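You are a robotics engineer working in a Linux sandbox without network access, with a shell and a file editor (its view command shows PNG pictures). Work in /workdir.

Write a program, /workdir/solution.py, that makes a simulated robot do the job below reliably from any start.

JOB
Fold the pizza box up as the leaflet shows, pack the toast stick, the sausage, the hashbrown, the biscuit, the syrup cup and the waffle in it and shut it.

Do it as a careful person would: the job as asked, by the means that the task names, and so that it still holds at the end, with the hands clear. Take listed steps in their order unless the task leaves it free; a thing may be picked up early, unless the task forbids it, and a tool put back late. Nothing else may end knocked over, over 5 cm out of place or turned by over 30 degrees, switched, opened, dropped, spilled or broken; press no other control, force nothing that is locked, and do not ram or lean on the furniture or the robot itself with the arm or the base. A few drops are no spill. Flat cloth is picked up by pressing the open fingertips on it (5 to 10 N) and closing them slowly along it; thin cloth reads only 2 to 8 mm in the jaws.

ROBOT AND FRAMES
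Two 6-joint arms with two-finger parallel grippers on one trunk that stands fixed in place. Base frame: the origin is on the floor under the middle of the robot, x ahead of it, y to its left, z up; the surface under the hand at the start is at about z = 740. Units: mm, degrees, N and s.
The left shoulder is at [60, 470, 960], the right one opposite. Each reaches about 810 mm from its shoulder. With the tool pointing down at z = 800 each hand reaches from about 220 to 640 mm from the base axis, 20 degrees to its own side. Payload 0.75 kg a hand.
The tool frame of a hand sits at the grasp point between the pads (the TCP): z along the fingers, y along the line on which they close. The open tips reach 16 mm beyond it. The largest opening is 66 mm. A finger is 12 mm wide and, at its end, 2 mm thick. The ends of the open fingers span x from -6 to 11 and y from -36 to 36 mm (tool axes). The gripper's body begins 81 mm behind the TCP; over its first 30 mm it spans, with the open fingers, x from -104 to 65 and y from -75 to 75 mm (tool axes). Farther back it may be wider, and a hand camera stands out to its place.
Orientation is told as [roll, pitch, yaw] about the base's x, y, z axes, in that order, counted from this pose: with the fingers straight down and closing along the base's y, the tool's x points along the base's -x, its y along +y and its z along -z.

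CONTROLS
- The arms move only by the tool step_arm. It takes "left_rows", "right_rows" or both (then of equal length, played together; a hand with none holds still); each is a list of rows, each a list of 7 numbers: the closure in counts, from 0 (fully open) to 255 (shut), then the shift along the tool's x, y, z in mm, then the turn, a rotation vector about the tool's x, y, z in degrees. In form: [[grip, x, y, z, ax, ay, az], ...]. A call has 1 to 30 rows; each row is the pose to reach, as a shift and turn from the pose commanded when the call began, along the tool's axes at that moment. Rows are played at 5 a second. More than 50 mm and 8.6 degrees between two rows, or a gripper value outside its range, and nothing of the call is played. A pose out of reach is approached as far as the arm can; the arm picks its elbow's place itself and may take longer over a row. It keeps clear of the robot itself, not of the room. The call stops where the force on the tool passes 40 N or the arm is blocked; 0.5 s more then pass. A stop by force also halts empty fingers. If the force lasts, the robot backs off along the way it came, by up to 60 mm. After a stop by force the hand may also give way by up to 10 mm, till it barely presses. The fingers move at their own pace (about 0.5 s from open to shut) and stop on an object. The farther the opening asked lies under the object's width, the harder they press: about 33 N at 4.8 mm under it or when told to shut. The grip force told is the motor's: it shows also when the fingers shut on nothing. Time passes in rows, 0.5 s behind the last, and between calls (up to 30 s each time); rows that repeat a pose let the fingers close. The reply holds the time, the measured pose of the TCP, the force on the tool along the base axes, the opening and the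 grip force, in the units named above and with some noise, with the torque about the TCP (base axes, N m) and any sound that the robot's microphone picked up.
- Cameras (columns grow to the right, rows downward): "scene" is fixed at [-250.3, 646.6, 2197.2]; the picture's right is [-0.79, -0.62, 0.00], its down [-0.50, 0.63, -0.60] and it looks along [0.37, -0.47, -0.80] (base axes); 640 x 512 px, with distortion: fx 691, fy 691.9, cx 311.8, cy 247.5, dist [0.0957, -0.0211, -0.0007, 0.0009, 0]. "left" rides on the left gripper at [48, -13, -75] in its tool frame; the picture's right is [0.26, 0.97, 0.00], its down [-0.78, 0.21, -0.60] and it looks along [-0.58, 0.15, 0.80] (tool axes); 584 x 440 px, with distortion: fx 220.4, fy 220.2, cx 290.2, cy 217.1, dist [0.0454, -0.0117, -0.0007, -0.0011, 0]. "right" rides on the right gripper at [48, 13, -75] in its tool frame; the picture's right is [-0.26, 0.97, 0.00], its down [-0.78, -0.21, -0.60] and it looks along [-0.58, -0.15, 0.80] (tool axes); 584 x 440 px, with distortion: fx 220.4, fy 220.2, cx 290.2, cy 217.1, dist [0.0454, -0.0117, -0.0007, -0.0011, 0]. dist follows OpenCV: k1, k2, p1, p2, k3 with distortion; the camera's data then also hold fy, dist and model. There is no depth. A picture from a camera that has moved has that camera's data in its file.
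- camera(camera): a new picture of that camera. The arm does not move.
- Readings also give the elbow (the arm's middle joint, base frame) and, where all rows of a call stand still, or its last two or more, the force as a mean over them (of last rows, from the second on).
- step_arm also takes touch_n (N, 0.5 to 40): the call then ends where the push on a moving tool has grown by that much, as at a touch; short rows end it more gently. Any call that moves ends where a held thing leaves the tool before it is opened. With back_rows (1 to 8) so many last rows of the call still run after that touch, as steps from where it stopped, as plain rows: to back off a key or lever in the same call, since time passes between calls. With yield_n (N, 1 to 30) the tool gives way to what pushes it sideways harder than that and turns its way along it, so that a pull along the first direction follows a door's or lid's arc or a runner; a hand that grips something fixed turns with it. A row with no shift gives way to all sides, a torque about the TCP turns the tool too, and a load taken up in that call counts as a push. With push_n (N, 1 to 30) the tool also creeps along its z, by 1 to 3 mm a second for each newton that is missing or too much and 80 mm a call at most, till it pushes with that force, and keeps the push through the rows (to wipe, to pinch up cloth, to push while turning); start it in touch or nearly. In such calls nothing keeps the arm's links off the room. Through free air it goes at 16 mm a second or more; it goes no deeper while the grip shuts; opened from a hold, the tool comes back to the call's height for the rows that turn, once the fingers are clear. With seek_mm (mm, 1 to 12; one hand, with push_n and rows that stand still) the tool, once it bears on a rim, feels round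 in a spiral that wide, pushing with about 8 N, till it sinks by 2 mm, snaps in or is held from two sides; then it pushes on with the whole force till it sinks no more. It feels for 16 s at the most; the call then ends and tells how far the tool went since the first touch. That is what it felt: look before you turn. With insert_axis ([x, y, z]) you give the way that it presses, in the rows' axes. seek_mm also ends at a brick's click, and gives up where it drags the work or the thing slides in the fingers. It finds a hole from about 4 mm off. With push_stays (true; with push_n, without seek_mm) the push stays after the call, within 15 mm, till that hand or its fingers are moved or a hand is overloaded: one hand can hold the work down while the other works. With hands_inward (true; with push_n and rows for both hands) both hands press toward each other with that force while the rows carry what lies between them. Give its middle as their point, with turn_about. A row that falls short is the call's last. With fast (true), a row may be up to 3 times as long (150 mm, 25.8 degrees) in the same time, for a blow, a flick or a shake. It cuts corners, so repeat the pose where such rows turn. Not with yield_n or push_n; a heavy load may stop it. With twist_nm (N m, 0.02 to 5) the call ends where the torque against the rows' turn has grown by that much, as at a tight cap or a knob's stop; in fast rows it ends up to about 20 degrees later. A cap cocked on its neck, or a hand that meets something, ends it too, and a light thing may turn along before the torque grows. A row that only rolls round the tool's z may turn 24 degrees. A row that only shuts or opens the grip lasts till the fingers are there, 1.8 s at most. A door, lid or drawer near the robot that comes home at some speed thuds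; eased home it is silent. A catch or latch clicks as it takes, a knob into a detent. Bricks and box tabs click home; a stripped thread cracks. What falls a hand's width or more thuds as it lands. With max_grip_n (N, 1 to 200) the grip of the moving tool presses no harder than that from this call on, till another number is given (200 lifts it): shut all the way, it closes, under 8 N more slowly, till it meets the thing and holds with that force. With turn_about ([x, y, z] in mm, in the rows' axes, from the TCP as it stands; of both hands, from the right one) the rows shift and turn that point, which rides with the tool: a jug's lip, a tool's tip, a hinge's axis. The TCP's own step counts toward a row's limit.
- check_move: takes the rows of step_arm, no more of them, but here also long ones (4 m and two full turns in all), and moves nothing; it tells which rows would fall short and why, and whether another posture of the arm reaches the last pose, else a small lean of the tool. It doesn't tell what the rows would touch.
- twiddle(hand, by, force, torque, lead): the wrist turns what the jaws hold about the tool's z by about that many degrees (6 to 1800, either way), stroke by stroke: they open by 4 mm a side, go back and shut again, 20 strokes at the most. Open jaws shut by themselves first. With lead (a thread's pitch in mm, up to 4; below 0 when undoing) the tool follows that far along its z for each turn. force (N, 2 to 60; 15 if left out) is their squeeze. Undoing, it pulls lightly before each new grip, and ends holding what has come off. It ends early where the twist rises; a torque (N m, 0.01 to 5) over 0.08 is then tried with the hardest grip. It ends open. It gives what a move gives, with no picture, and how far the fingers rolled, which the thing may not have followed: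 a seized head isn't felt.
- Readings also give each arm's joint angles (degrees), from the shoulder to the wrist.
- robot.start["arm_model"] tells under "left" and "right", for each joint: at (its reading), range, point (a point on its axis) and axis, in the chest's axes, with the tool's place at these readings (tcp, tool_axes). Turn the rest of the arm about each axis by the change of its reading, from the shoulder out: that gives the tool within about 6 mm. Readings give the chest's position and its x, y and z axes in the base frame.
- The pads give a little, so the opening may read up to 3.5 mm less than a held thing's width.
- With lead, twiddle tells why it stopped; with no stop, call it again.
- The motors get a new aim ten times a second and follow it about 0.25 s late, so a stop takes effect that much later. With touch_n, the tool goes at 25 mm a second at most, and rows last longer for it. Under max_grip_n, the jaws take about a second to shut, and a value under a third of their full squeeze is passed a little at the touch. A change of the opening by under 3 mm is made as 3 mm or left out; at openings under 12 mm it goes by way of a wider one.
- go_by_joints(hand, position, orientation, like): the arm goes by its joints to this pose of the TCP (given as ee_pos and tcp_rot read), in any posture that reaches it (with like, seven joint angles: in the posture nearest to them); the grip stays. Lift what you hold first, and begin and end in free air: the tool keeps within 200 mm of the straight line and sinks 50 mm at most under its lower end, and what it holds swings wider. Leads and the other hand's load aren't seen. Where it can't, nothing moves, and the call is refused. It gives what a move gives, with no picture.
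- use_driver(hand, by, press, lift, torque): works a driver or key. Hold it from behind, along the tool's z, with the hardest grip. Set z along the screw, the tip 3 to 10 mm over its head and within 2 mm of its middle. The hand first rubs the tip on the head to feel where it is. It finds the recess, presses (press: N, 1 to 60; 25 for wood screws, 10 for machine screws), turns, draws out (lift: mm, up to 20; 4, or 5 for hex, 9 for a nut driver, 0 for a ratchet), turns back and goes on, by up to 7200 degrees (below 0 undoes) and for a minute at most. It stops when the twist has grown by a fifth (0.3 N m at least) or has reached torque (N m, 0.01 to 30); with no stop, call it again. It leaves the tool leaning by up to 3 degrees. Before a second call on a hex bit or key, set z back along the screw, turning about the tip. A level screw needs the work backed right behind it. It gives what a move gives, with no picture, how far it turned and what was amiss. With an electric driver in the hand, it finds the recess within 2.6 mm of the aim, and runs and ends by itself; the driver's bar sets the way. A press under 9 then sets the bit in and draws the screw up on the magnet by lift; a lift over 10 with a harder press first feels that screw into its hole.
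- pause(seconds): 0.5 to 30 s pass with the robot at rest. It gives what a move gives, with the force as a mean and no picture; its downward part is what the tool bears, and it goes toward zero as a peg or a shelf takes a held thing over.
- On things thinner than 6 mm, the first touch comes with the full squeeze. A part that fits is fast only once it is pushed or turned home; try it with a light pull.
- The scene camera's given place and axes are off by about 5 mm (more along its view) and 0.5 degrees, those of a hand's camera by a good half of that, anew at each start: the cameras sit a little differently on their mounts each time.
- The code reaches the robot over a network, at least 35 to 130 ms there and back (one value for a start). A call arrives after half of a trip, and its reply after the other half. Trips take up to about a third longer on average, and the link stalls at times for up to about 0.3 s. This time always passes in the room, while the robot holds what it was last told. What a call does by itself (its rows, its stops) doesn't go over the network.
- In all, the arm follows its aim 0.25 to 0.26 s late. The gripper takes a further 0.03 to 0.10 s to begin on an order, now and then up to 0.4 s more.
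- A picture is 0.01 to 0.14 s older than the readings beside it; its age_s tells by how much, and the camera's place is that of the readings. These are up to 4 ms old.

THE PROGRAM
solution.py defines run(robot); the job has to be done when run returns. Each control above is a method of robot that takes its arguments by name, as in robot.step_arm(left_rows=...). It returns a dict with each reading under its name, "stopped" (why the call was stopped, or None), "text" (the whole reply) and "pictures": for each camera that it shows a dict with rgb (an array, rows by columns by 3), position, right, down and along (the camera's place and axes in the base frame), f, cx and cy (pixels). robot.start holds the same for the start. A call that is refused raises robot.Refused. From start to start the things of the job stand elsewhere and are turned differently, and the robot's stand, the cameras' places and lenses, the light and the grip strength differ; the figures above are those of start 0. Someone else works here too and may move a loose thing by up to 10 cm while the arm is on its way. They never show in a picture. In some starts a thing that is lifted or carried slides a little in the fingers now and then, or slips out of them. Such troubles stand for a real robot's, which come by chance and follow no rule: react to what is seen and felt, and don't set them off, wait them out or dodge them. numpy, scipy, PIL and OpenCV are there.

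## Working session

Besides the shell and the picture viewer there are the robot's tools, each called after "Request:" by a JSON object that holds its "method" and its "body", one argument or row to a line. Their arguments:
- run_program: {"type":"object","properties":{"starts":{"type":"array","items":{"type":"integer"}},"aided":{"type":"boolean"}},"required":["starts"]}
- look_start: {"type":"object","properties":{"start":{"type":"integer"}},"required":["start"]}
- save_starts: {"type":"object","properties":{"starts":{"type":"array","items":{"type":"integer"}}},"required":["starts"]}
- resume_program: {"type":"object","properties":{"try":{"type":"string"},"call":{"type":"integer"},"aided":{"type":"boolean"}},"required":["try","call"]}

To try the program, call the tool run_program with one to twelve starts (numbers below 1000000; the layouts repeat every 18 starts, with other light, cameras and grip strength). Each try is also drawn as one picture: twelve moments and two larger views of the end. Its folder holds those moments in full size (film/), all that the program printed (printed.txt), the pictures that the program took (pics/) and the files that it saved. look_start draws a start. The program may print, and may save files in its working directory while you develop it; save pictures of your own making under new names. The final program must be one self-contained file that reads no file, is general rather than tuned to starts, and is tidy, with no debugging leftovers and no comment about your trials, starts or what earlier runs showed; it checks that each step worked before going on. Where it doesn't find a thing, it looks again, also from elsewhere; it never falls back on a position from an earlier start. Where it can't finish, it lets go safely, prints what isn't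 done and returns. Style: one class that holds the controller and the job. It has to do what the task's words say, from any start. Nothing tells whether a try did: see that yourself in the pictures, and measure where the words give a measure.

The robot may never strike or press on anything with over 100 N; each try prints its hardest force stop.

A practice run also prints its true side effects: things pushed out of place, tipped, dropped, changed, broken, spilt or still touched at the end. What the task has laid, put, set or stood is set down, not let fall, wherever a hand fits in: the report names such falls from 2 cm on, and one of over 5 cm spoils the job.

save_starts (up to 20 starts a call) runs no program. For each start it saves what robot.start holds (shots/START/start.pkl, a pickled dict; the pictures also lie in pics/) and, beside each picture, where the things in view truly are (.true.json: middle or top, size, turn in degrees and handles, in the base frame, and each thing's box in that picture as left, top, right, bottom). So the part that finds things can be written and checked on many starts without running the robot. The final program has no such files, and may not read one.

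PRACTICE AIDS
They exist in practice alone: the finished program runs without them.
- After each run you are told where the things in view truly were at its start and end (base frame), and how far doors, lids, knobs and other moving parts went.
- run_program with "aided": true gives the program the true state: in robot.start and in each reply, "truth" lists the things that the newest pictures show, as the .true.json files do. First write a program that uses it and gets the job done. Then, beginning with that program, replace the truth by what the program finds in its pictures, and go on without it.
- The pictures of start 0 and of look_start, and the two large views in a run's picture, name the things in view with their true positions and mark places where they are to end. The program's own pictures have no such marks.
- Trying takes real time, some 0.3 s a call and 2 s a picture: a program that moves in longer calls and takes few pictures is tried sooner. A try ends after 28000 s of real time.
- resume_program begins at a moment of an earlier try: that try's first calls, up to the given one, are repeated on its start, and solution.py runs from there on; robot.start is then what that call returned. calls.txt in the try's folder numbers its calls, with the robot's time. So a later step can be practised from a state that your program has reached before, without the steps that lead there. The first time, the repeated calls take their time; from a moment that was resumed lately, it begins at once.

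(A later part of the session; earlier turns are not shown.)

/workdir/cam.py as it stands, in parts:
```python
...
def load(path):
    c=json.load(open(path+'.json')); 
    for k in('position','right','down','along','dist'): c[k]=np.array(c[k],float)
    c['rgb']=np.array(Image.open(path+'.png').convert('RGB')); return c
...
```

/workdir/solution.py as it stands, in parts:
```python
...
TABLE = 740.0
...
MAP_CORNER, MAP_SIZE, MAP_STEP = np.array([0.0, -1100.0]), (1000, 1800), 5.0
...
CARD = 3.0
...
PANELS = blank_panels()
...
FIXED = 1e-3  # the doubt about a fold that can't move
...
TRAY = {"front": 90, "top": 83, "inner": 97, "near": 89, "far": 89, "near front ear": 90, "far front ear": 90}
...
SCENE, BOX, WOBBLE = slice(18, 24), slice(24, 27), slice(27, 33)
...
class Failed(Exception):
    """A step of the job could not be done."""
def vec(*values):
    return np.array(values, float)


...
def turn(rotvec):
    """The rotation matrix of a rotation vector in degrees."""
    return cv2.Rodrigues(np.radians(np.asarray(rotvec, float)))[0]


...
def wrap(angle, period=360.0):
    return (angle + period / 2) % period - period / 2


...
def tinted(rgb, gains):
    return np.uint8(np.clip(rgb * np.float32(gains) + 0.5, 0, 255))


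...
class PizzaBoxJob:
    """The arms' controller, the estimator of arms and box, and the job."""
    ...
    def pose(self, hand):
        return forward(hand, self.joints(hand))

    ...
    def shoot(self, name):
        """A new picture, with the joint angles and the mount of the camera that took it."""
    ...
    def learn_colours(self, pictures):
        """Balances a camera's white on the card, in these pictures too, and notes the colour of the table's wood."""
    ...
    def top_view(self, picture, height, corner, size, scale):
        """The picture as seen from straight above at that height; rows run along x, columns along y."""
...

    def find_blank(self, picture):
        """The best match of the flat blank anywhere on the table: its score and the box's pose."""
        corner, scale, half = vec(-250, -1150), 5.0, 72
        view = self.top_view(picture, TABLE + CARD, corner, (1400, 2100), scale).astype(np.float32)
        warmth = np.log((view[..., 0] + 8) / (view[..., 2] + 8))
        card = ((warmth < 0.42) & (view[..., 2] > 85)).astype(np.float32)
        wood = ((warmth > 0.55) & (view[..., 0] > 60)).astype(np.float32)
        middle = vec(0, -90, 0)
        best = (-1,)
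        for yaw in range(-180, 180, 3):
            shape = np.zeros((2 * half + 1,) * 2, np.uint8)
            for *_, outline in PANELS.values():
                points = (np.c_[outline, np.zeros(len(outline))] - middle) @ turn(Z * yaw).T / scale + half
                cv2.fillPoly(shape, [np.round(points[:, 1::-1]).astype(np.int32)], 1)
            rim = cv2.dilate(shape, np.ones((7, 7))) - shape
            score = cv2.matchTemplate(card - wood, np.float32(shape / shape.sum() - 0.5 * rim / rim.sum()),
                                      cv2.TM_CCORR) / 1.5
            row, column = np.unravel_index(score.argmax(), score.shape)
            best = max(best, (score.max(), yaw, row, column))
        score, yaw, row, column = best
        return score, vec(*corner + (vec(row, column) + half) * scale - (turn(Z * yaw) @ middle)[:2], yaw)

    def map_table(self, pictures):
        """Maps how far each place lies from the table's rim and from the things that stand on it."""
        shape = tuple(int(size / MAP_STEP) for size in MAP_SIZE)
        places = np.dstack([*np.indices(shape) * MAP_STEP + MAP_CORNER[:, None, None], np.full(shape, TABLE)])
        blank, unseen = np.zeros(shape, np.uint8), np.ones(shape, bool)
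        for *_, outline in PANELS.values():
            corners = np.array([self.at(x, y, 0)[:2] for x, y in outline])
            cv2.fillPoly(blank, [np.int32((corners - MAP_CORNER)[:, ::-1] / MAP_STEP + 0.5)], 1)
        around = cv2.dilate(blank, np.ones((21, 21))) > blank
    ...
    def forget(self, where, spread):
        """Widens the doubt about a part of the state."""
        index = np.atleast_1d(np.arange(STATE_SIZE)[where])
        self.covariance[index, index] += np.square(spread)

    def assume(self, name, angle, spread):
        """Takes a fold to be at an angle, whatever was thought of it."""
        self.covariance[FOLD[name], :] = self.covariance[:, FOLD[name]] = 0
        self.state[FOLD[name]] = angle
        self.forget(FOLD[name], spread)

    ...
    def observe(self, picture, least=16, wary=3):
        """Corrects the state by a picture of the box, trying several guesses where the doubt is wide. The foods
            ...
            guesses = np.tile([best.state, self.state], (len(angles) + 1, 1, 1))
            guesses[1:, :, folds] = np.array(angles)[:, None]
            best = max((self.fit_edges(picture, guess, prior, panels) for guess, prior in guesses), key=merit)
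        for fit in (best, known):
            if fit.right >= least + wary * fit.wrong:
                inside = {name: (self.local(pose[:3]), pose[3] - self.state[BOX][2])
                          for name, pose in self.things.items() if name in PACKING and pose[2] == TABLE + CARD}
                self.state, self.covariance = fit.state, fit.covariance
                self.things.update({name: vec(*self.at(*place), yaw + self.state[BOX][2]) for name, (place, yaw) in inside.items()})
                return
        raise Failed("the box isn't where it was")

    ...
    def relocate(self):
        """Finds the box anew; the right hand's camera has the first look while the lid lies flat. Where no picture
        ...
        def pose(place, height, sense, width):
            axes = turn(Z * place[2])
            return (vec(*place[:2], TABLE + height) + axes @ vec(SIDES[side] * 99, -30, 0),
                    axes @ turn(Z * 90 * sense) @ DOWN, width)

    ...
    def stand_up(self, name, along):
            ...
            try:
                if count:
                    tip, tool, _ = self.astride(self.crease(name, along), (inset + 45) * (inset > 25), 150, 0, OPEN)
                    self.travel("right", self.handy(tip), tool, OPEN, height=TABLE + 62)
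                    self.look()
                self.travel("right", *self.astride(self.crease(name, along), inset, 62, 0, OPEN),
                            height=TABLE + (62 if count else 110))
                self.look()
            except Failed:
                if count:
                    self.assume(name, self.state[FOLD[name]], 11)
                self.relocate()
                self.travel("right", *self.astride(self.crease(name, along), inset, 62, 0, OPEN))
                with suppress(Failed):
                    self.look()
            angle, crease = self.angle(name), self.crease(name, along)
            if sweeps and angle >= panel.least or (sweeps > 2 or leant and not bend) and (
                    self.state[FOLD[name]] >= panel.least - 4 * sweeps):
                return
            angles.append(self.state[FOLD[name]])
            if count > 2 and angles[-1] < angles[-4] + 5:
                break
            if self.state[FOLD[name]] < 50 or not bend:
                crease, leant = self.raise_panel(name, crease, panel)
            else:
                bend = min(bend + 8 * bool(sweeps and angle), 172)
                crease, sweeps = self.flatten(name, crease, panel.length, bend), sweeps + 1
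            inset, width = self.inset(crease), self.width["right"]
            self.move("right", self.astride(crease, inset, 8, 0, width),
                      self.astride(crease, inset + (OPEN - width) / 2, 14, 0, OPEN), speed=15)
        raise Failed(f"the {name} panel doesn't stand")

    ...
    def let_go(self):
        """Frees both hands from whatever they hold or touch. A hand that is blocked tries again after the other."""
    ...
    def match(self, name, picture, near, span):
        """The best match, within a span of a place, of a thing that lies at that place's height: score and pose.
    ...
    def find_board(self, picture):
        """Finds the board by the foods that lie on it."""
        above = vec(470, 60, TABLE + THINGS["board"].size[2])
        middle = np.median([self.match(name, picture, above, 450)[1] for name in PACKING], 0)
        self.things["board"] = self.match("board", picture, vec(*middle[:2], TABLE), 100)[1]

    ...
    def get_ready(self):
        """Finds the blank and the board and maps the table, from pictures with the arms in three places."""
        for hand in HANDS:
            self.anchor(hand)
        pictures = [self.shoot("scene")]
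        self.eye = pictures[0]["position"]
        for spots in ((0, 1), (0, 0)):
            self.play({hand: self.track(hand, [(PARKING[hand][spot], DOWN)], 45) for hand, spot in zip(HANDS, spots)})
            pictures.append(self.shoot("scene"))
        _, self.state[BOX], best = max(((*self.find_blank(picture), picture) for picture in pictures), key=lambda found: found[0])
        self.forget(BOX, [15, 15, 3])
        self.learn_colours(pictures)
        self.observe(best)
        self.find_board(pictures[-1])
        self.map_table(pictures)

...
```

```bash
cd /workdir; cat > /tmp/t1.py <<'E'
import pickle,sys,json,types,glob,time
sys.path.insert(0,'/workdir')
import numpy as np, solution as S
from solution import *
st=pickle.load(open('shots/354/start.pkl','rb'))
print(st.keys())
E
python3 /tmp/t1.py; sed -n 349,384p solution.py; sed -n 637,659p solution.py; grep -n "^Fit\|^BOX\|^SURPRISE" solution.py; ls v | tail -30; ls runs | tail -3
```

```text
dict_keys(['stopped', 'text', 'time_s', 'left_ee_pos', 'left_tcp_rot', 'left_contact_force', 'left_ft_torque', 'left_width', 'left_gripper_force', 'left_joint angles', 'left_elbow', 'right_ee_pos', 'right_tcp_rot', 'right_contact_force', 'right_ft_torque', 'right_width', 'right_gripper_force', 'right_joint angles', 'right_elbow', 'chest position', 'chest axes', 'pictures', 'arm_model'])
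    def __init__(self, robot):
        self.robot = robot
        self.reading = robot.start
        self.state = np.zeros(STATE_SIZE)
        spread = np.full(STATE_SIZE, FIXED)
        for hand in HANDS:
            spread[JOINTS[hand]] = [0.7, 0.6, 0.6, 2.2, 2.2, 2.5]
            spread[MOUNT[hand]] = 0.35
        spread[SCENE] = [6, 6, 8, 0.5, 0.5, 0.5]
        self.covariance = np.diag(spread ** 2)
        self.camera_shift = {hand: np.zeros(3) for hand in HANDS}
        self.command = {}
        self.adrift = set()  # the hands whose commanded pose is known only roughly
        self.aim = {}
        self.trend = {hand: np.zeros(6) for hand in HANDS}
        self.trim = {hand: np.zeros(6) for hand in HANDS}
        self.effort = {hand: np.zeros(6) for hand in HANDS}
        self.width = {hand: OPEN for hand in HANDS}
        self.force = {hand: np.zeros(3) for hand in HANDS}
        self.load = {hand: np.zeros(3) for hand in HANDS}
        self.squeeze = 200.0
        self.cargo = np.zeros((0, 3))  # the corners of a carried food, in the tool's axes from the tip
        self.hindered = {}  # for a food that couldn't be set right down, the hand and the lean that were tried
        self.clicks = 0
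        self.table_felt = 0.0  # how much higher the left hand feels the table than it is thought to be
        self.squared = set()  # the side walls that a grip has set upright
        self.failed_at = []  # the box's places at which the step in hand has gone wrong
        self.surveyed = set()  # the hands of which it is known how they truly sit
        self.room = self.support = None  # maps of the distance from other things and from the table's rim
        self.eye = None  # the scene camera's place
        self.gains = {}  # for each camera, its white balance
        self.wood = {}  # for each camera, the colour of the table
        self.things = {}  # for the board and each food: x, y, the height it lies at, and its turn

    # ------------------------------------------------------------------ the arms

    def shoot(self, name):
        """A new picture, with the joint angles and the mount of the camera that took it."""
        picture = dict(self.call("camera", camera=name)["pictures"][name], name=name)
        picture["rgb"] = tinted(picture["rgb"], self.gains.get(name, 1))
        if name in HANDS:
            tip, tool = self.read_pose(name)
            picture["joints"] = self.read_joints(name)
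            picture["mount"] = ((picture["position"] - tip) @ tool, tool.T @ camera_axes(picture))
        else:
            picture["arms"] = [np.concatenate(part) for part in zip(*(arm_balls(hand, self.joints(hand), OPEN) for hand in HANDS))]
        return picture

    def camera_pose(self, picture, state=None):
        """The camera's true place and axes."""
        state = self.state if state is None else state
        name = picture["name"]
        if name == "scene":
            return picture["position"] + state[SCENE][:3], turn(state[SCENE][3:]) @ camera_axes(picture)
        tip, tool = forward(name, picture["joints"] + state[JOINTS[name]])
        tool = turn(state[WOBBLE][3:]) @ tool @ turn(state[MOUNT[name]])
        place, axes = picture["mount"]
        return tip + state[WOBBLE][:3] + tool @ (place + self.camera_shift[name]), tool @ axes

88:SURPRISE = 0.5  # how many edge points a fit must gain for each squared spread by which it departs from what was expected
131:Fit = namedtuple("Fit", "state covariance right wrong")  # with the numbers of edge points that fit and that lie on wood
t12.py
t13.py
t14.py
t2.py
t20.py
t20b.py
t21.py
t22.py
t23.py
t24.py
t25.py
t26.py
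t27.py
t28.py
t3.py
t30.py
t31.py
t32.py
t33.py
t34.py
t4.py
t5.py
t6.py
t7.py
t8.py
t9.py
tops.py
tops2.py
tq.py
tq2.py
085_start354
085_start355
085_start356
```

View /workdir/shots/354/pics/000_scene.png

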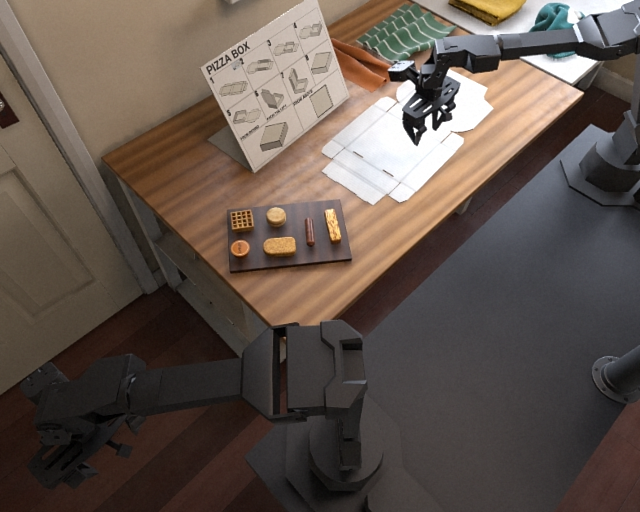

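```bash
cd /workdir; ls runs/085_start354 runs/085_start354/pics runs/085_start354/film; cat runs/085_start354/printed.txt; head -30 runs/085_start354/calls.txt; ls runs/085_start345; ls runs/085_start345/pics | tail -14; tail -40 runs/085_start345/calls.txt | cut -c1-200; cat runs/085_start354/pics/*scene.json | head -40
```

```text
runs/085_start354:ls: cannot access 'runs/085_start354/pics': No such file or directory
ls: cannot access 'runs/085_start354/film': No such file or directory
cat: runs/085_start354/printed.txt: No such file or directory
head: cannot open 'runs/085_start354/calls.txt' for reading: No such file or directory
ls: cannot access 'runs/085_start345/pics': No such file or directory
tail: cannot open 'runs/085_start345/calls.txt' for reading: No such file or directory
cat: 'runs/085_start354/pics/*scene.json': No such file or directory
```

```bash
cd /workdir; python3 - <<'E'
s=open('solution.py').read()
old=s[s.index('    def find_blank(self, picture):'):s.index('    def map_table(self, pictures):')]
new='''    def match_blank(self, picture):
        """The best match of the flat blank anywhere on the table, and the best one the other way round: score and pose."""
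        corner, scale, half = vec(-250, -1150), 5.0, 72
        view = self.top_view(picture, TABLE + CARD, corner, (1400, 2100), scale).astype(np.float32)
        warmth = np.log((view[..., 0] + 8) / (view[..., 2] + 8))
        card = ((warmth < 0.42) & (view[..., 2] > 85)).astype(np.float32)
        wood = ((warmth > 0.55) & (view[..., 0] > 60)).astype(np.float32)
        middle, matches = vec(0, -90, 0), []
        for yaw in range(-180, 180, 3):
            shape = np.zeros((2 * half + 1,) * 2, np.uint8)
            for *_, outline in PANELS.values():
                points = (np.c_[outline, np.zeros(len(outline))] - middle) @ turn(Z * yaw).T / scale + half
                cv2.fillPoly(shape, [np.round(points[:, 1::-1]).astype(np.int32)], 1)
            rim = cv2.dilate(shape, np.ones((7, 7))) - shape
            score = cv2.matchTemplate(card - wood, np.float32(shape / shape.sum() - 0.5 * rim / rim.sum()),
                                      cv2.TM_CCORR) / 1.5
            cell = vec(*np.unravel_index(score.argmax(), score.shape))
            matches.append((score.max(), *corner + (cell + half) * scale - (turn(Z * yaw) @ middle)[:2], yaw))
        best = max(matches)
        return best, max(match for match in matches if abs(wrap(match[3] - best[3])) > 150)

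    def find_blank(self, pictures):
        """Finds the blank. Its two ends are much alike, so the matches are told apart by how well their edges fit."""
        matches = [(match, picture) for picture in pictures for match in self.match_blank(picture)]
        self.state[BOX] = max(match for match, _ in matches)[1:]
        self.forget(BOX, [15, 15, 3])
        self.learn_colours(pictures)
        before, fits = (self.state, self.covariance), []
        for (score, *pose), picture in matches:
            self.state, self.covariance = map(np.copy, before)
            self.state[BOX] = pose
            with suppress(Failed):
                fit = self.observe(picture)
                fits.append((score * (fit.right - fit.wrong), fit))
        if not fits:
            raise Failed("the blank can't be found")
        self.state, self.covariance = max(fits, key=lambda found: found[0])[1][:2]

'''
s=s.replace(old,new)
s=s.replace('''        _, self.state[BOX], best = max(((*self.find_blank(picture), picture) for picture in pictures), key=lambda found: found[0])
        self.forget(BOX, [15, 15, 3])
        self.learn_colours(pictures)
        self.observe(best)
''','''        self.find_blank(pictures)
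''')
s=s.replace('''for name, (place, yaw) in inside.items()})
                return
''','''for name, (place, yaw) in inside.items()})
                return fit
''')
s=s.replace('''        except Failed:
            if not self.clicks:
                raise
            self.let_go()
        for name, angle in TRAY.items():
            self.assume(name, angle, FIXED)
''','''        except Failed:
            self.let_go()
            if not self.clicks:
                self.find_front()
                raise
        for name, angle in TRAY.items():
            self.assume(name, angle, FIXED)

    def find_front(self):
        """Looks at a front wall that hasn't latched: it has either sprung back or stayed up, wedged in the tray."""
        try:
            self.relocate()
        except Failed:
            for name in ("front", "top", "inner"):
                self.assume(name, TRAY[name], 6)
''')
open('solution.py','w').write(s)
E
python3 -m py_compile solution.py; grep -n "find_blank\|return self.observe\|self.relocate" solution.py
cat > /tmp/t1.py <<'E'
import pickle,sys,json,types,glob,time
sys.path.insert(0,'/workdir')
import numpy as np, solution as S
from solution import *
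np.set_printoptions(suppress=True, precision=2, linewidth=200)
for k in sys.argv[1:]:
    st=pickle.load(open(f'shots/{k}/start.pkl','rb'))
    j=PizzaBoxJob(types.SimpleNamespace(start=st))
    p=dict(st['pictures']['scene'],name='scene'); p['rgb']=tinted(p['rgb'],1)
    m=j.match_blank(p)
    ob=j.observe; log=[]
    def o(pic):
        try: f=ob(pic)
        except Failed: log.append(None); raise
        log.append((f.right,f.wrong,f.state[BOX].round(0).tolist())); return f
    j.observe=o
    t=time.time()
    try: j.find_blank([p])
    except Failed as e: print(e)
    d=json.load(open(glob.glob(f'/workdir/shots/{k}/pics/*scene.true.json')[0]))
    d=d if isinstance(d,list) else d['things']
    b=[t for t in d if 'box' in t['name']][0]
    print(k,np.array(m).tolist() and np.round(m,2).tolist(),log,j.state[BOX],{a:b[a] for a in b if a in('middle','turn','top')},round(time.time()-t,1),flush=True)
E
(timeout 60 python3 /tmp/t1.py 354 0 1 2 3 4 5 > /tmp/o1 2>&1 &  timeout 60 python3 /tmp/t1.py 12 6 7 8 9 10 11 > /tmp/o2 2>&1; wait); cat /tmp/o1 /tmp/o2
```

```text
760:    def find_blank(self, pictures):
1053:                return self.observe(pictures[rank], 55 if rank is None else 90)
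1056:                return self.observe(pictures[rank], least)
1131:            self.relocate()
1334:                self.relocate()
1399:                    self.relocate()
1457:        self.relocate()
1917:            return self.observe(picture, 12 if picture["name"] in HANDS else 60, wary=2)
1941:            self.relocate()
2182:        self.find_blank(pictures)
2210:        self.relocate()
2228:        self.attempt(self.relocate, tries=2)
2236:                self.relocate()
2254:            self.relocate()
2274:        self.relocate()
354 [[0.46, 439.71, -525.12, -3.0], [0.44, 541.71, -156.93, 165.0]] [(np.int64(48), np.int64(0), [441.0, -527.0, -3.0]), (np.int64(34), np.int64(0), [542.0, -155.0, 167.0])] [ 441.18 -526.73   -3.19] {} 5.2
0 [[0.85, 389.08, -311.11, -9.0], [0.7, 360.59, -484.51, 174.0]] [(np.int64(295), np.int64(0), [382.0, -292.0, -9.0]), (np.int64(133), np.int64(15), [350.0, -470.0, 172.0])] [ 381.53 -292.42   -8.83] {} 3.7
1 [[0.75, 405.86, -139.81, -27.0], [0.68, 325.0, -297.94, 150.0]] [(np.int64(207), np.int64(0), [410.0, -137.0, -27.0]), (np.int64(87), np.int64(9), [324.0, -297.0, 150.0])] [ 410.18 -137.27  -26.7 ] {} 5.4
2 [[0.75, 438.29, -238.07, -15.0], [0.71, 396.71, -411.93, 165.0]] [(np.int64(266), np.int64(0), [434.0, -228.0, -14.0]), None] [ 434.24 -228.26  -13.64] {} 3.5
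3 [[0.71, 361.29, -236.97, 12.0], [0.64, 399.08, -413.89, -171.0]] [(np.int64(269), np.int64(0), [350.0, -232.0, 13.0]), None] [ 349.58 -231.98   12.88] {} 2.7
4 [[0.67, 522.81, -274.4, -18.0], [0.61, 468.39, -452.22, 156.0]] [(np.int64(201), np.int64(0), [521.0, -271.0, -18.0]), None] [ 521.5  -271.27  -18.25] {} 2.6
5 [[0.76, 425.92, -226.11, 9.0], [0.65, 444.08, -403.89, -171.0]] [(np.int64(304), np.int64(0), [428.0, -216.0, 8.0]), (np.int64(107), np.int64(30), [440.0, -403.0, -172.0])] [ 427.85 -215.87    7.77] {} 4.4
12 [[0.89, 545.29, -250.12, 3.0], [0.77, 554.71, -429.88, -177.0]] [(np.int64(357), np.int64(0), [545.0, -240.0, 4.0]), None] [ 544.8  -240.21    4.14] {} 5.5
6 [[0.82, 395.29, -210.12, 3.0], [0.71, 405.0, -390.0, -180.0]] [(np.int64(276), np.int64(0), [396.0, -205.0, 2.0]), None] [ 395.66 -204.83    2.43] {} 3.8
7 [[0.76, 386.29, -261.97, 12.0], [0.67, 429.08, -433.89, -171.0]] [(np.int64(293), np.int64(0), [383.0, -256.0, 11.0]), None] [ 382.71 -256.32   11.12] {} 5.5
8 [[0.78, 331.71, -328.07, 15.0], [0.7, 378.71, -498.03, -168.0]] [(np.int64(276), np.int64(0), [333.0, -321.0, 14.0]), None] [ 332.78 -321.02   14.16] {} 4.9
9 [[0.67, 431.61, -317.78, -24.0], [0.6, 362.75, -479.02, 159.0]] [(np.int64(233), np.int64(0), [433.0, -316.0, -24.0]), (np.int64(90), np.int64(21), [353.0, -477.0, 157.0])] [ 432.56 -316.15  -23.55] {} 3.0
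10 [[0.6, 376.61, -377.78, -24.0], [0.51, 312.1, -547.81, 144.0]] [(np.int64(240), np.int64(0), [383.0, -371.0, -25.0]), (np.int64(64), np.int64(7), [300.0, -538.0, 150.0])] [ 382.65 -371.31  -25.33] {} 3.2
11 [[0.75, 483.29, -273.07, -15.0], [0.65, 437.19, -445.6, 162.0]] [(np.int64(276), np.int64(0), [482.0, -268.0, -14.0]), None] [ 481.54 -267.83  -14.11] {} 2.6
```

```bash
cd /workdir; cat > /tmp/t2.py <<'E'
import pickle,sys,json,types,glob,time
sys.path.insert(0,'/workdir')
import numpy as np, solution as S, cv2
from solution import *
np.set_printoptions(suppress=True, precision=2, linewidth=200)
ims=[]
for k in (354,12):
    st=pickle.load(open(f'shots/{k}/start.pkl','rb'))
    j=PizzaBoxJob(types.SimpleNamespace(start=st))
    p=dict(st['pictures']['scene'],name='scene'); p['rgb']=tinted(p['rgb'],1)
    view=j.top_view(p,TABLE+CARD,vec(-250,-1150),(1400,2100),5.0).astype(np.float32)
    warmth = np.log((view[..., 0] + 8) / (view[..., 2] + 8))
    card = ((warmth < 0.42) & (view[..., 2] > 85)); wood = ((warmth > 0.55) & (view[..., 0] > 60))
    m=np.dstack([wood*255,card*255,card*255]).astype(np.uint8)
    ims.append(np.hstack([view.astype(np.uint8),m,cv2.applyColorMap(np.uint8(np.clip((warmth+.2)*180,0,255)),cv2.COLORMAP_JET)[...,::-1]]))
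    for x,y in ((543,-251),(543,-130),(380,-251),(350,-400),(380,-50),(700,100),(690,-400),(400,-550)):
        r,c=int((x+250)/5),int((y+1150)/5); print(k,x,y,view[r,c],round(float(warmth[r,c]),2))
cv2.imwrite('/tmp/m.png',np.vstack(ims)[...,::-1])
E
python3 /tmp/t2.py; grep -n "^PALE\|^WARM\|^CARD_COLOUR\|PALE, WARM" solution.py; sed -n 269,280p solution.py; cat shots/354/pics/*scene.true.json | head -c 900
```

```text
354 543 -251 [254. 254. 255.] -0.0
354 543 -130 [240. 241. 249.] -0.04
354 380 -251 [223. 179. 140.] 0.45
354 350 -400 [216. 176. 141.] 0.41
354 380 -50 [200. 156. 120.] 0.49
354 700 100 [168. 129. 103.] 0.46
354 690 -400 [185. 158. 141.] 0.26
354 400 -550 [225. 183. 151.] 0.38
12 543 -251 [166. 160. 154.] 0.07
12 543 -130 [127. 121. 116.] 0.08
12 380 -251 [108.  79.  54.] 0.63
12 350 -400 [141. 105.  71.] 0.63
12 380 -50 [120.  88.  61.] 0.62
12 700 100 [82. 55. 34.] 0.76
12 690 -400 [126.  97.  74.] 0.49
12 400 -550 [170. 128.  85.] 0.65
48:CARD_COLOUR = np.array([1.07, 1.0, 0.95])
49:PALE, WARM = 0.39, 0.5  # the log of red over blue is under the one on card and over the other on wood
def tinted(rgb, gains):
    return np.uint8(np.clip(rgb * np.float32(gains) + 0.5, 0, 255))


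def glazed(tint, wood, glare):
    """How a tint looks when that share of the wood's brightness is mirrored in it."""
    redness, yellowness, brightness = wood + tint
    light = excess(np.exp(brightness + vec(redness, 0, -yellowness)) - 8) ** 2.2 + glare * (np.exp(wood[2]) - 8) ** 2.2
    red, green, blue = np.log(light ** (1 / 2.2) + 8)
    return vec(red - green, green - blue, green) - wood


{"time_s": 0.0, "things": [{"name": "pizza box", "centre": [543.0, -251.0, 741.0], "size": [193.0, 203.0, 3.0], "yaw": -175.0, "tilt": 0, "foot_top_z": [740.0, 743.0], "box": [344, 112, 441, 183]}, {"name": "toast stick", "centre": [453.0, 91.0, 762.0], "size": [99.0, 27.0, 20.0], "yaw": -35.0, "tilt": 0, "foot_top_z": [752.0, 772.0], "box": [324, 209, 341, 244]}, {"name": "pizza box inside", "top": [543.0, -253.0, 743.0], "size": [166.0, 166.0], "yaw": -175.0}, {"name": "sausage", "centre": [481.0, 145.0, 762.0], "size": [85.0, 20.0, 20.0], "yaw": -40.0, "tilt": 0, "foot_top_z": [752.0, 772.0], "box": [305, 218, 315, 247]}, {"name": "hashbrown", "centre": [501.0, 230.0, 760.0], "size": [80.0, 48.0, 17.0], "yaw": 51.0, "tilt": 0, "foot_top_z": [752.0, 769.0], "box": [263, 237, 296, 257]}, {"name": "biscuit", "centre": [573.0, 176.0, 764.0], "size": [51.0, 51.0, 24.0], "yaw": -37.0, "tilt
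```

View /tmp/m.png

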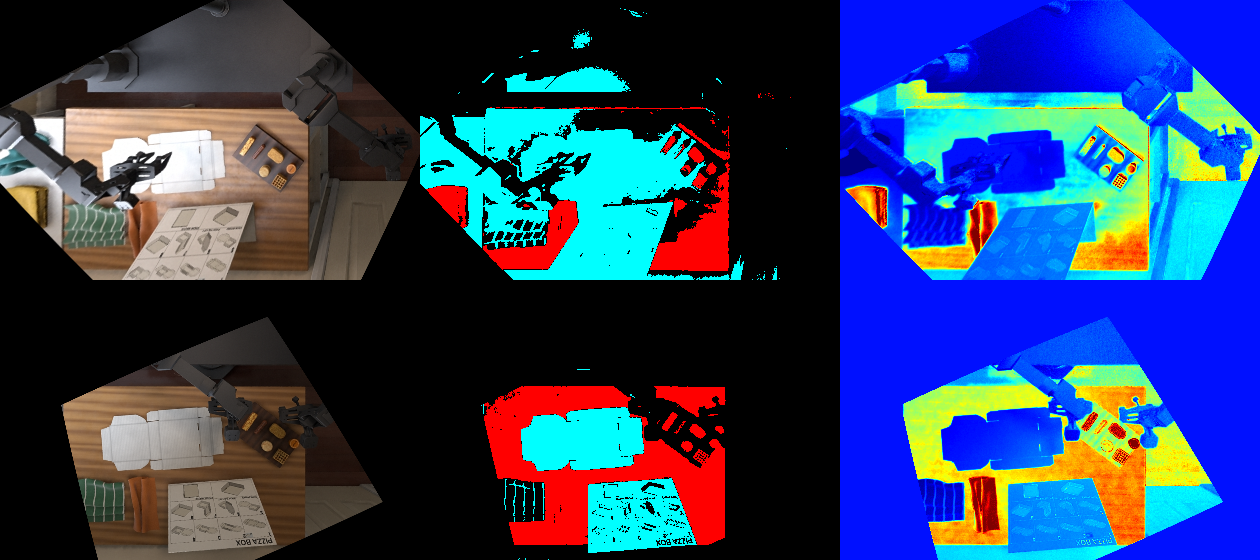

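```bash
cd /workdir; python3 - <<'E'
s=open('solution.py').read(); o=open('backup_v1.py').read()
cut=lambda t:t[t.index('    def match_blank(self, picture):' if 'def match_blank' in t else '    def find_blank(self, picture):'):t.index('    def map_table(self, pictures):')]
new=cut(o).replace('def find_blank(self, picture):','def find_blank(self, picture, pale):')
new=new.replace('''its score and the box's pose."""''','''its score and the box's pose.

        Card is taken to be less warm than `pale`; in a cold light or in glare, wood too is less warm than usual.
        """''')
new=new.replace('warmth < 0.42','warmth < pale').replace('warmth > 0.55','warmth > pale + 0.13')
s=s.replace(cut(s),new)
s=s.replace('''        self.find_blank(pictures)
''','''        matches = [(*self.find_blank(picture, pale), picture) for picture in pictures for pale in (0.42, 0.28, 0.14)]
        _, self.state[BOX], best = max(matches, key=lambda found: found[0])
        self.forget(BOX, [15, 15, 3])
        self.learn_colours(pictures)
        self.observe(best)
''').replace('''                return fit
''','''                return
''')
open('solution.py','w').write(s)
E
python3 -m py_compile solution.py; diff backup_v1.py solution.py
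cat > /tmp/t3.py <<'E'
import pickle,sys,json,types,glob,time
sys.path.insert(0,'/workdir')
import numpy as np, solution as S, cv2
from solution import *
np.set_printoptions(suppress=True, precision=2, linewidth=200)
for k in sys.argv[1:]:
    st=pickle.load(open(f'shots/{k}/start.pkl','rb'))
    class R:
        start=st
        def camera(s,camera): return dict(st)
    j=PizzaBoxJob(R()); j.call=lambda *a,**k: st
    j.joints=j.read_joints
    p=j.shoot('scene'); j.eye=p['position']
    m=[j.find_blank(p,pale) for pale in (0.42,0.28,0.14)]
    _,j.state[BOX]=max(m,key=lambda f:f[0]); j.forget(BOX,[15,15,3]); j.learn_colours([p])
    try:
        j.observe(p); j.find_board(p); j.map_table([p])
    except Failed as e: print('F',e)
    d=json.load(open(glob.glob(f'/workdir/shots/{k}/pics/*scene.true.json')[0]))['things']
    print(k,[(round(float(a),2),b.round(0).tolist()) for a,b in m],j.state[BOX],d[0]['centre'],j.gains,j.wood,j.things.get('board'),flush=True)
    if k=='354':
        v=j.top_view(p,TABLE,MAP_CORNER,MAP_SIZE,MAP_STEP)
        cv2.imwrite('/tmp/m.png',np.hstack([v[...,::-1],*[cv2.applyColorMap(np.uint8(np.clip(x+100,0,255)*(x>0)),cv2.COLORMAP_JET) for x in (j.room,j.support)]]))
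E
(timeout 25 python3 /tmp/t3.py 354 0 3 9  > /tmp/o1 2>&1 &  timeout 25 python3 /tmp/t3.py 12 10 4 1 > /tmp/o2 2>&1; wait); cat /tmp/o1 /tmp/o2
```

```text
739,740c739,743
<     def find_blank(self, picture):
<         """The best match of the flat blank anywhere on the table: its score and the box's pose."""
---
>     def find_blank(self, picture, pale):
>         """The best match of the flat blank anywhere on the table: its score and the box's pose.
> 
>         Card is taken to be less warm than `pale`; in a cold light or in glare, wood too is less warm than usual.
>         """
744,745c747,748
<         card = ((warmth < 0.42) & (view[..., 2] > 85)).astype(np.float32)
<         wood = ((warmth > 0.55) & (view[..., 0] > 60)).astype(np.float32)
---
>         card = ((warmth < pale) & (view[..., 2] > 85)).astype(np.float32)
>         wood = ((warmth > pale + 0.13) & (view[..., 0] > 60)).astype(np.float32)
2166c2169,2170
<         _, self.state[BOX], best = max(((*self.find_blank(picture), picture) for picture in pictures), key=lambda found: found[0])
---
>         matches = [(*self.find_blank(picture, pale), picture) for picture in pictures for pale in (0.42, 0.28, 0.14)]
>         _, self.state[BOX], best = max(matches, key=lambda found: found[0])
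2230a2235
>             self.let_go()
2231a2237
>                 self.find_front()
2233d2238
<             self.let_go()
2235a2241,2248
> 
>     def find_front(self):
>         """Looks at a front wall that hasn't latched: it has either sprung back or stayed up, wedged in the tray."""
>         try:
>             self.relocate()
>         except Failed:
>             for name in ("front", "top", "inner"):
>                 self.assume(name, TRAY[name], 6)
354 [(0.46, [440.0, -525.0, -3.0]), (0.6, [555.0, -245.0, 3.0]), (0.76, [560.0, -245.0, 3.0])] [ 549.25 -242.2     4.41] [543.0, -251.0, 741.0] {'scene': array([1.07, 1.  , 0.93])} {'scene': array([0.38, 0.38, 4.55], dtype=float32)} [530. 195. 740. 144.]
0 [(0.85, [389.0, -311.0, -9.0]), (0.88, [389.0, -311.0, -9.0]), (0.3, [389.0, -311.0, -9.0])] [ 381.53 -292.42   -8.83] [385.0, -298.0, 741.0] {'scene': array([0.99, 1.  , 1.08])} {'scene': array([0.4 , 0.53, 4.24], dtype=float32)} [418.75  73.75 740.    78.  ]
12 [(0.89, [545.0, -250.0, 3.0]), (0.9, [545.0, -250.0, 3.0]), (0.89, [545.0, -250.0, 3.0])] [ 544.8  -240.21    4.14] [543.0, -251.0, 741.0] {'scene': array([1.05, 1.  , 0.96])} {'scene': array([0.38, 0.42, 4.36], dtype=float32)} [525.   191.25 740.   141.  ]
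10 [(0.6, [377.0, -378.0, -24.0]), (0.67, [377.0, -378.0, -24.0]), (0.67, [372.0, -373.0, -24.0])] [ 382.65 -371.31  -25.33] [387.0, -380.0, 741.0] {'scene': array([1.09, 1.  , 0.98])} {'scene': array([0.36, 0.42, 4.62], dtype=float32)} [408.75 122.5  740.    75.  ]
```

View /tmp/m.png

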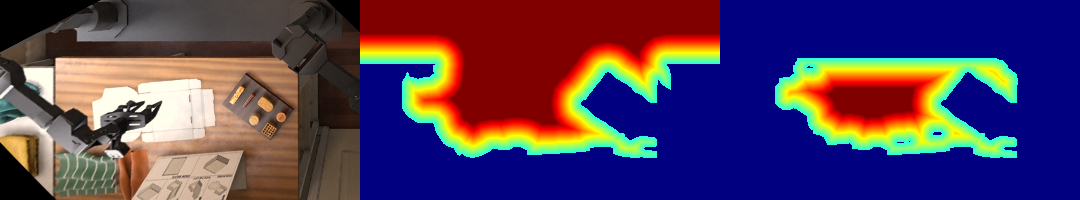

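```bash
cd /workdir; cp solution.py backup_v2.py
```

```text
(no output)
```

Request:
{"method": "run_program", "body": {
  "starts": [363,364,369,372],
  "aided": false
}}

```text
start 363: the program ran to its end; ended at 2190 s after 937 calls; force stops 0; side effects: none; picture: runs/087_start363/film.png
truly, at the start (base frame, mm): pizza box middle [350.0, -251.0, 741.0], turned -167.0 degrees; toast stick middle [305.0, 97.0, 762.0], turned -37.0 degrees; pizza box inside top [351.0, -253.0, 743.0], turned -167.0 degrees; sausage middle [335.0, 150.0, 762.0], turned -42.0 degrees; hashbrown middle [358.0, 235.0, 760.0], turned 49.0 degrees; biscuit middle [428.0, 178.0, 764.0], turned -39.0 degrees; syrup cup middle [417.0, 309.0, 763.0], turned -39.0 degrees; waffle middle [482.0, 246.0, 760.0], turned -36.0 degrees; pizza box wall top middle [315.0, -97.0, 741.0], turned to -0.0 degrees (shut 90.0, open 0.0); pizza box front wall middle [321.0, -126.0, 741.0], turned to -0.0 degrees (shut 90.0, open 0.0); pizza box inner wall middle [308.0, -68.0, 741.0], turned to -0.0 degrees (shut 90.0, open 0.0); pizza box left front ear middle [441.0, -99.0, 741.0], turned to -0.0 degrees (shut 90.0, open 0.0); pizza box right front ear middle [202.0, -155.0, 741.0], turned to -0.0 degrees (shut 90.0, open 0.0); pizza box left side middle [470.0, -223.0, 741.0], turned to 0.0 degrees (shut 90.0, open 0.0); pizza box right side middle [230.0, -279.0, 741.0], turned to 0.0 degrees (shut 90.0, open 0.0); serving board middle [377.0, 187.0, 746.0], turned -39.0 degrees
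truly, at the end (base frame, mm): pizza box middle [384.0, -93.0, 741.0], turned 180.0 degrees; toast stick middle [334.0, -134.0, 753.0], turned -90.0 degrees; pizza box inside top [384.0, -94.0, 743.0], turned 180.0 degrees; sausage middle [375.0, -139.0, 753.0], turned 90.0 degrees; hashbrown middle [430.0, -142.0, 751.0], turned -89.0 degrees; biscuit middle [333.0, -45.0, 755.0], turned -83.0 degrees; syrup cup middle [374.0, -69.0, 754.0], turned -37.0 degrees; waffle middle [435.0, -50.0, 751.0], turned 0.0 degrees
truly, parts that move: pizza box wall top turns from 90 (shut) to 0 (open) degrees: -0 at the start, -0.8 to 80.2 on the way, 77.6 at the end; pizza box front wall turns from 90 (shut) to 0 (open) degrees: -0 at the start, -0.2 to 90.5 on the way, 89.6 at the end; pizza box inner wall turns from 90 (shut) to 0 (open) degrees: -0 at the start, -0 to 131.9 on the way, 101.4 at the end; pizza box left front ear turns from 90 (shut) to 0 (open) degrees: -0 at the start, -13.6 to 140.4 on the way, 89.6 at the end; pizza box right front ear turns from 90 (shut) to 0 (open) degrees: -0 at the start, -28.1 to 143.7 on the way, 89.6 at the end; pizza box left side turns from 90 (shut) to 0 (open) degrees: 0 at the start, 0 to 142.5 on the way, 89.4 at the end; pizza box right side turns from 90 (shut) to 0 (open) degrees: 0 at the start, 0 to 146.9 on the way, 89.3 at the end; pizza box lid flap turns from 90 (shut) to 0 (open) degrees: 0 at the start, 0 to 129.1 on the way, 88.4 at the end
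The box is folded, packed and shut.

start 364: the program ran to its end; ended at 2418 s after 1042 calls; force stops 1, the hardest at 40 N; side effects: none; picture: runs/087_start364/film.png
truly, at the start (base frame, mm): pizza box middle [517.0, -284.0, 741.0], turned 162.0 degrees; toast stick middle [510.0, 279.0, 762.0], turned 172.0 degrees; pizza box inside top [516.0, -286.0, 743.0], turned 162.0 degrees; sausage middle [510.0, 219.0, 762.0], turned 167.0 degrees; hashbrown middle [531.0, 134.0, 760.0], turned -102.0 degrees; biscuit middle [442.0, 149.0, 764.0], turned 170.0 degrees; syrup cup middle [515.0, 40.0, 763.0], turned 170.0 degrees; waffle middle [428.0, 63.0, 760.0], turned 173.0 degrees; pizza box right front ear middle [440.0, -125.0, 742.0], turned to -0.0 degrees (shut 90.0, open 0.0); pizza box right side middle [400.0, -246.0, 741.0], turned to -0.0 degrees (shut 90.0, open 0.0); pizza box front wall middle [557.0, -163.0, 741.0], turned to -0.0 degrees (shut 90.0, open 0.0); pizza box wall top middle [566.0, -134.0, 741.0], turned to 0.0 degrees (shut 90.0, open 0.0); serving board middle [491.0, 166.0, 746.0], turned 170.0 degrees; pizza box inner wall middle [575.0, -106.0, 741.0], turned to 0.0 degrees (shut 90.0, open 0.0); pizza box right back ear middle [360.0, -367.0, 741.0], turned to 0.0 degrees (shut 90.0, open 0.0); pizza box back wall middle [476.0, -406.0, 742.0], turned to 0.0 degrees (shut 90.0, open 0.0)
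truly, at the end (base frame, mm): pizza box middle [379.0, -100.0, 741.0], turned -173.0 degrees; toast stick middle [332.0, -149.0, 753.0], turned 97.0 degrees; pizza box inside top [379.0, -102.0, 743.0], turned -173.0 degrees; sausage middle [373.0, -153.0, 753.0], turned 97.0 degrees; hashbrown middle [429.0, -149.0, 751.0], turned -83.0 degrees; biscuit middle [325.0, -58.0, 755.0], turned 134.0 degrees; syrup cup middle [377.0, -86.0, 754.0], turned 99.0 degrees; waffle middle [427.0, -55.0, 751.0], turned 97.0 degrees
truly, parts that move: pizza box right front ear turns from 90 (shut) to 0 (open) degrees: -0 at the start, -27.8 to 142.6 on the way, 89.6 at the end; pizza box right side turns from 90 (shut) to 0 (open) degrees: -0 at the start, -0 to 147.8 on the way, 89.5 at the end; pizza box front wall turns from 90 (shut) to 0 (open) degrees: -0 at the start, -0.3 to 91 on the way, 89.6 at the end; pizza box wall top turns from 90 (shut) to 0 (open) degrees: 0 at the start, -0.7 to 80.4 on the way, 77.1 at the end; pizza box inner wall turns from 90 (shut) to 0 (open) degrees: 0 at the start, 0 to 123.2 on the way, 102 at the end; pizza box right back ear turns from 90 (shut) to 0 (open) degrees: 0 at the start, -27.8 to 159.8 on the way, 93.5 at the end; pizza box back wall turns from 90 (shut) to 0 (open) degrees: 0 at the start, -0.4 to 90.5 on the way, 88.9 at the end; pizza box lid flap turns from 90 (shut) to 0 (open) degrees: 0 at the start, 0 to 136.5 on the way, 87.7 at the end
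The box is folded, packed and shut.

start 369: the program ran to its end; ended at 2160 s after 942 calls; force stops 2, the hardest at 40 N; side effects: none; picture: runs/087_start369/film.png
truly, at the start (base frame, mm): pizza box middle [427.0, -320.0, 741.0], turned 157.0 degrees; toast stick middle [315.0, 9.0, 762.0], turned -4.0 degrees; pizza box inside top [427.0, -322.0, 743.0], turned 157.0 degrees; sausage middle [311.0, 70.0, 762.0], turned -9.0 degrees; hashbrown middle [285.0, 153.0, 760.0], turned 82.0 degrees; biscuit middle [374.0, 144.0, 764.0], turned -6.0 degrees; syrup cup middle [295.0, 248.0, 763.0], turned -6.0 degrees; waffle middle [384.0, 230.0, 760.0], turned -3.0 degrees; serving board middle [327.0, 123.0, 746.0], turned -6.0 degrees; pizza box right front ear middle [365.0, -154.0, 741.0], turned to -0.0 degrees (shut 90.0, open 0.0); pizza box right side middle [314.0, -271.0, 741.0], turned to 0.0 degrees (shut 90.0, open 0.0); pizza box wall top middle [490.0, -175.0, 741.0], turned to -0.0 degrees (shut 90.0, open 0.0); pizza box front wall middle [478.0, -202.0, 741.0], turned to -0.0 degrees (shut 90.0, open 0.0); pizza box inner wall middle [502.0, -148.0, 741.0], turned to 0.0 degrees (shut 90.0, open 0.0); pizza box right back ear middle [264.0, -388.0, 741.0], turned to 0.0 degrees (shut 90.0, open 0.0); pizza box left front ear middle [591.0, -252.0, 741.0], turned to -0.0 degrees (shut 90.0, open 0.0)
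truly, at the end (base frame, mm): pizza box middle [379.0, -146.0, 741.0], turned -178.0 degrees; toast stick middle [329.0, -188.0, 753.0], turned -89.0 degrees; pizza box inside top [379.0, -147.0, 743.0], turned -178.0 degrees; sausage middle [370.0, -196.0, 753.0], turned 92.0 degrees; hashbrown middle [424.0, -197.0, 751.0], turned -87.0 degrees; biscuit middle [319.0, -91.0, 755.0], turned 68.0 degrees; syrup cup middle [373.0, -121.0, 754.0], turned -155.0 degrees; waffle middle [430.0, -101.0, 751.0], turned 92.0 degrees
truly, parts that move: pizza box right front ear turns from 90 (shut) to 0 (open) degrees: -0 at the start, -27.8 to 142.5 on the way, 89.6 at the end; pizza box right side turns from 90 (shut) to 0 (open) degrees: 0 at the start, 0 to 148.1 on the way, 89.4 at the end; pizza box wall top turns from 90 (shut) to 0 (open) degrees: -0 at the start, -0.4 to 80.9 on the way, 79.5 at the end; pizza box front wall turns from 90 (shut) to 0 (open) degrees: -0 at the start, -0.2 to 90.6 on the way, 89.6 at the end; pizza box inner wall turns from 90 (shut) to 0 (open) degrees: 0 at the start, 0 to 124.7 on the way, 99.6 at the end; pizza box right back ear turns from 90 (shut) to 0 (open) degrees: 0 at the start, -28.3 to 159.9 on the way, 90.4 at the end; pizza box left front ear turns from 90 (shut) to 0 (open) degrees: -0 at the start, -14.3 to 142 on the way, 89.6 at the end; pizza box left lid wing turns from 90 (shut) to 0 (open) degrees: 0 at the start, 0 to 162.4 on the way, 96.8 at the end
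The box is folded, packed and shut.

start 372: the program ran to its end; ended at 2235 s after 989 calls; force stops 0; side effects: none; picture: runs/087_start372/film.png
truly, at the start (base frame, mm): pizza box middle [543.0, -251.0, 741.0], turned -175.0 degrees; toast stick middle [453.0, 91.0, 762.0], turned -35.0 degrees; pizza box inside top [543.0, -253.0, 743.0], turned -175.0 degrees; sausage middle [481.0, 145.0, 762.0], turned -40.0 degrees; hashbrown middle [501.0, 230.0, 760.0], turned 51.0 degrees; biscuit middle [573.0, 176.0, 764.0], turned -37.0 degrees; syrup cup middle [558.0, 306.0, 763.0], turned -37.0 degrees; waffle middle [625.0, 246.0, 760.0], turned -34.0 degrees; pizza box right front ear middle [410.0, -134.0, 741.0], turned to -0.0 degrees (shut 90.0, open 0.0); pizza box right side middle [420.0, -261.0, 741.0], turned to 0.0 degrees (shut 90.0, open 0.0); pizza box front wall middle [533.0, -123.0, 741.0], turned to -0.0 degrees (shut 90.0, open 0.0); pizza box wall top middle [531.0, -94.0, 741.0], turned to -0.0 degrees (shut 90.0, open 0.0); pizza box inner wall middle [528.0, -64.0, 741.0], turned to -0.0 degrees (shut 90.0, open 0.0); pizza box right back ear middle [431.0, -388.0, 741.0], turned to 0.0 degrees (shut 90.0, open 0.0); pizza box left front ear middle [656.0, -114.0, 741.0], turned to -0.0 degrees (shut 90.0, open 0.0)
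truly, at the end (base frame, mm): pizza box middle [383.0, -77.0, 741.0], turned -174.0 degrees; toast stick middle [333.0, -116.0, 753.0], turned -86.0 degrees; pizza box inside top [383.0, -79.0, 743.0], turned -174.0 degrees; sausage middle [377.0, -126.0, 753.0], turned -85.0 degrees; hashbrown middle [433.0, -125.0, 751.0], turned -84.0 degrees; biscuit middle [325.0, -32.0, 755.0], turned -127.0 degrees; syrup cup middle [374.0, -58.0, 754.0], turned -75.0 degrees; waffle middle [429.0, -27.0, 751.0], turned -84.0 degrees
truly, parts that move: pizza box right front ear turns from 90 (shut) to 0 (open) degrees: -0 at the start, -11.5 to 141.1 on the way, 89.7 at the end; pizza box right side turns from 90 (shut) to 0 (open) degrees: 0 at the start, 0 to 141.5 on the way, 89.6 at the end; pizza box front wall turns from 90 (shut) to 0 (open) degrees: -0 at the start, -0.2 to 90.5 on the way, 89.6 at the end; pizza box wall top turns from 90 (shut) to 0 (open) degrees: -0 at the start, -0.3 to 81 on the way, 78.6 at the end; pizza box inner wall turns from 90 (shut) to 0 (open) degrees: -0 at the start, -0 to 126.2 on the way, 100.5 at the end; pizza box right back ear turns from 90 (shut) to 0 (open) degrees: 0 at the start, -11.7 to 159.4 on the way, 89.5 at the end; pizza box left front ear turns from 90 (shut) to 0 (open) degrees: -0 at the start, -14.2 to 140.6 on the way, 89.6 at the end; pizza box back wall turns from 90 (shut) to 0 (open) degrees: -0 at the start, -0.6 to 90.5 on the way, 87.8 at the end
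The box is folded, packed and shut.
```

```bash
cd /workdir; cmp solution.py backup_v2.py && echo same; python3 - <<'E'
from PIL import Image
ims=[Image.open(f'runs/087_start{k}/film.png') for k in (363,364,369,372)]
print([i.size for i in ims])
w,h=ims[0].size
out=Image.new('RGB',(1600,int(2*800/w*h*0.5)+2))
for n,i in enumerate(ims):
    c=i.crop((0,h//2,w,h)).resize((800,int(800/w*h*0.5)))
    out.paste(c,(800*(n%2),c.size[1]*(n//2)))
out.save('/tmp/ends.png')
E
```

```text
same
[(1280, 1000), (1280, 1000), (1280, 1000), (1280, 1000)]
```

View /tmp/ends.png

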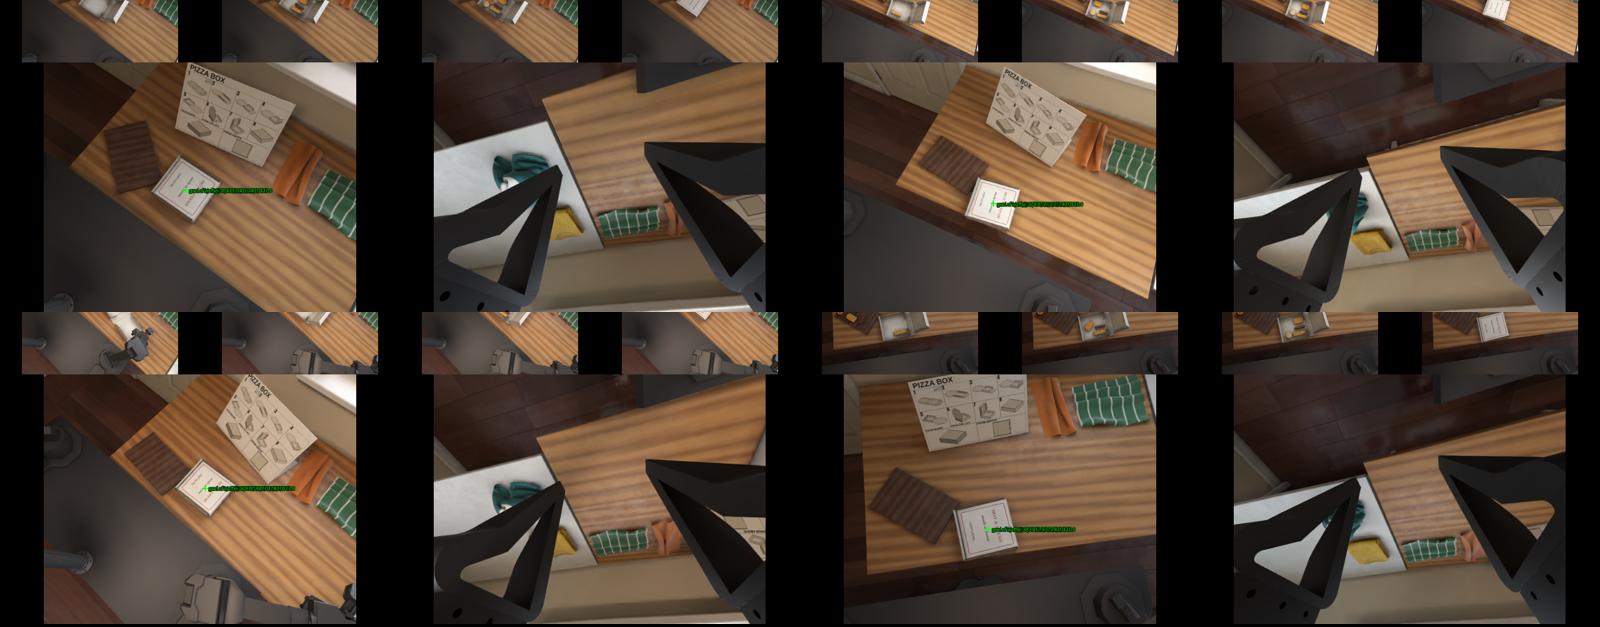

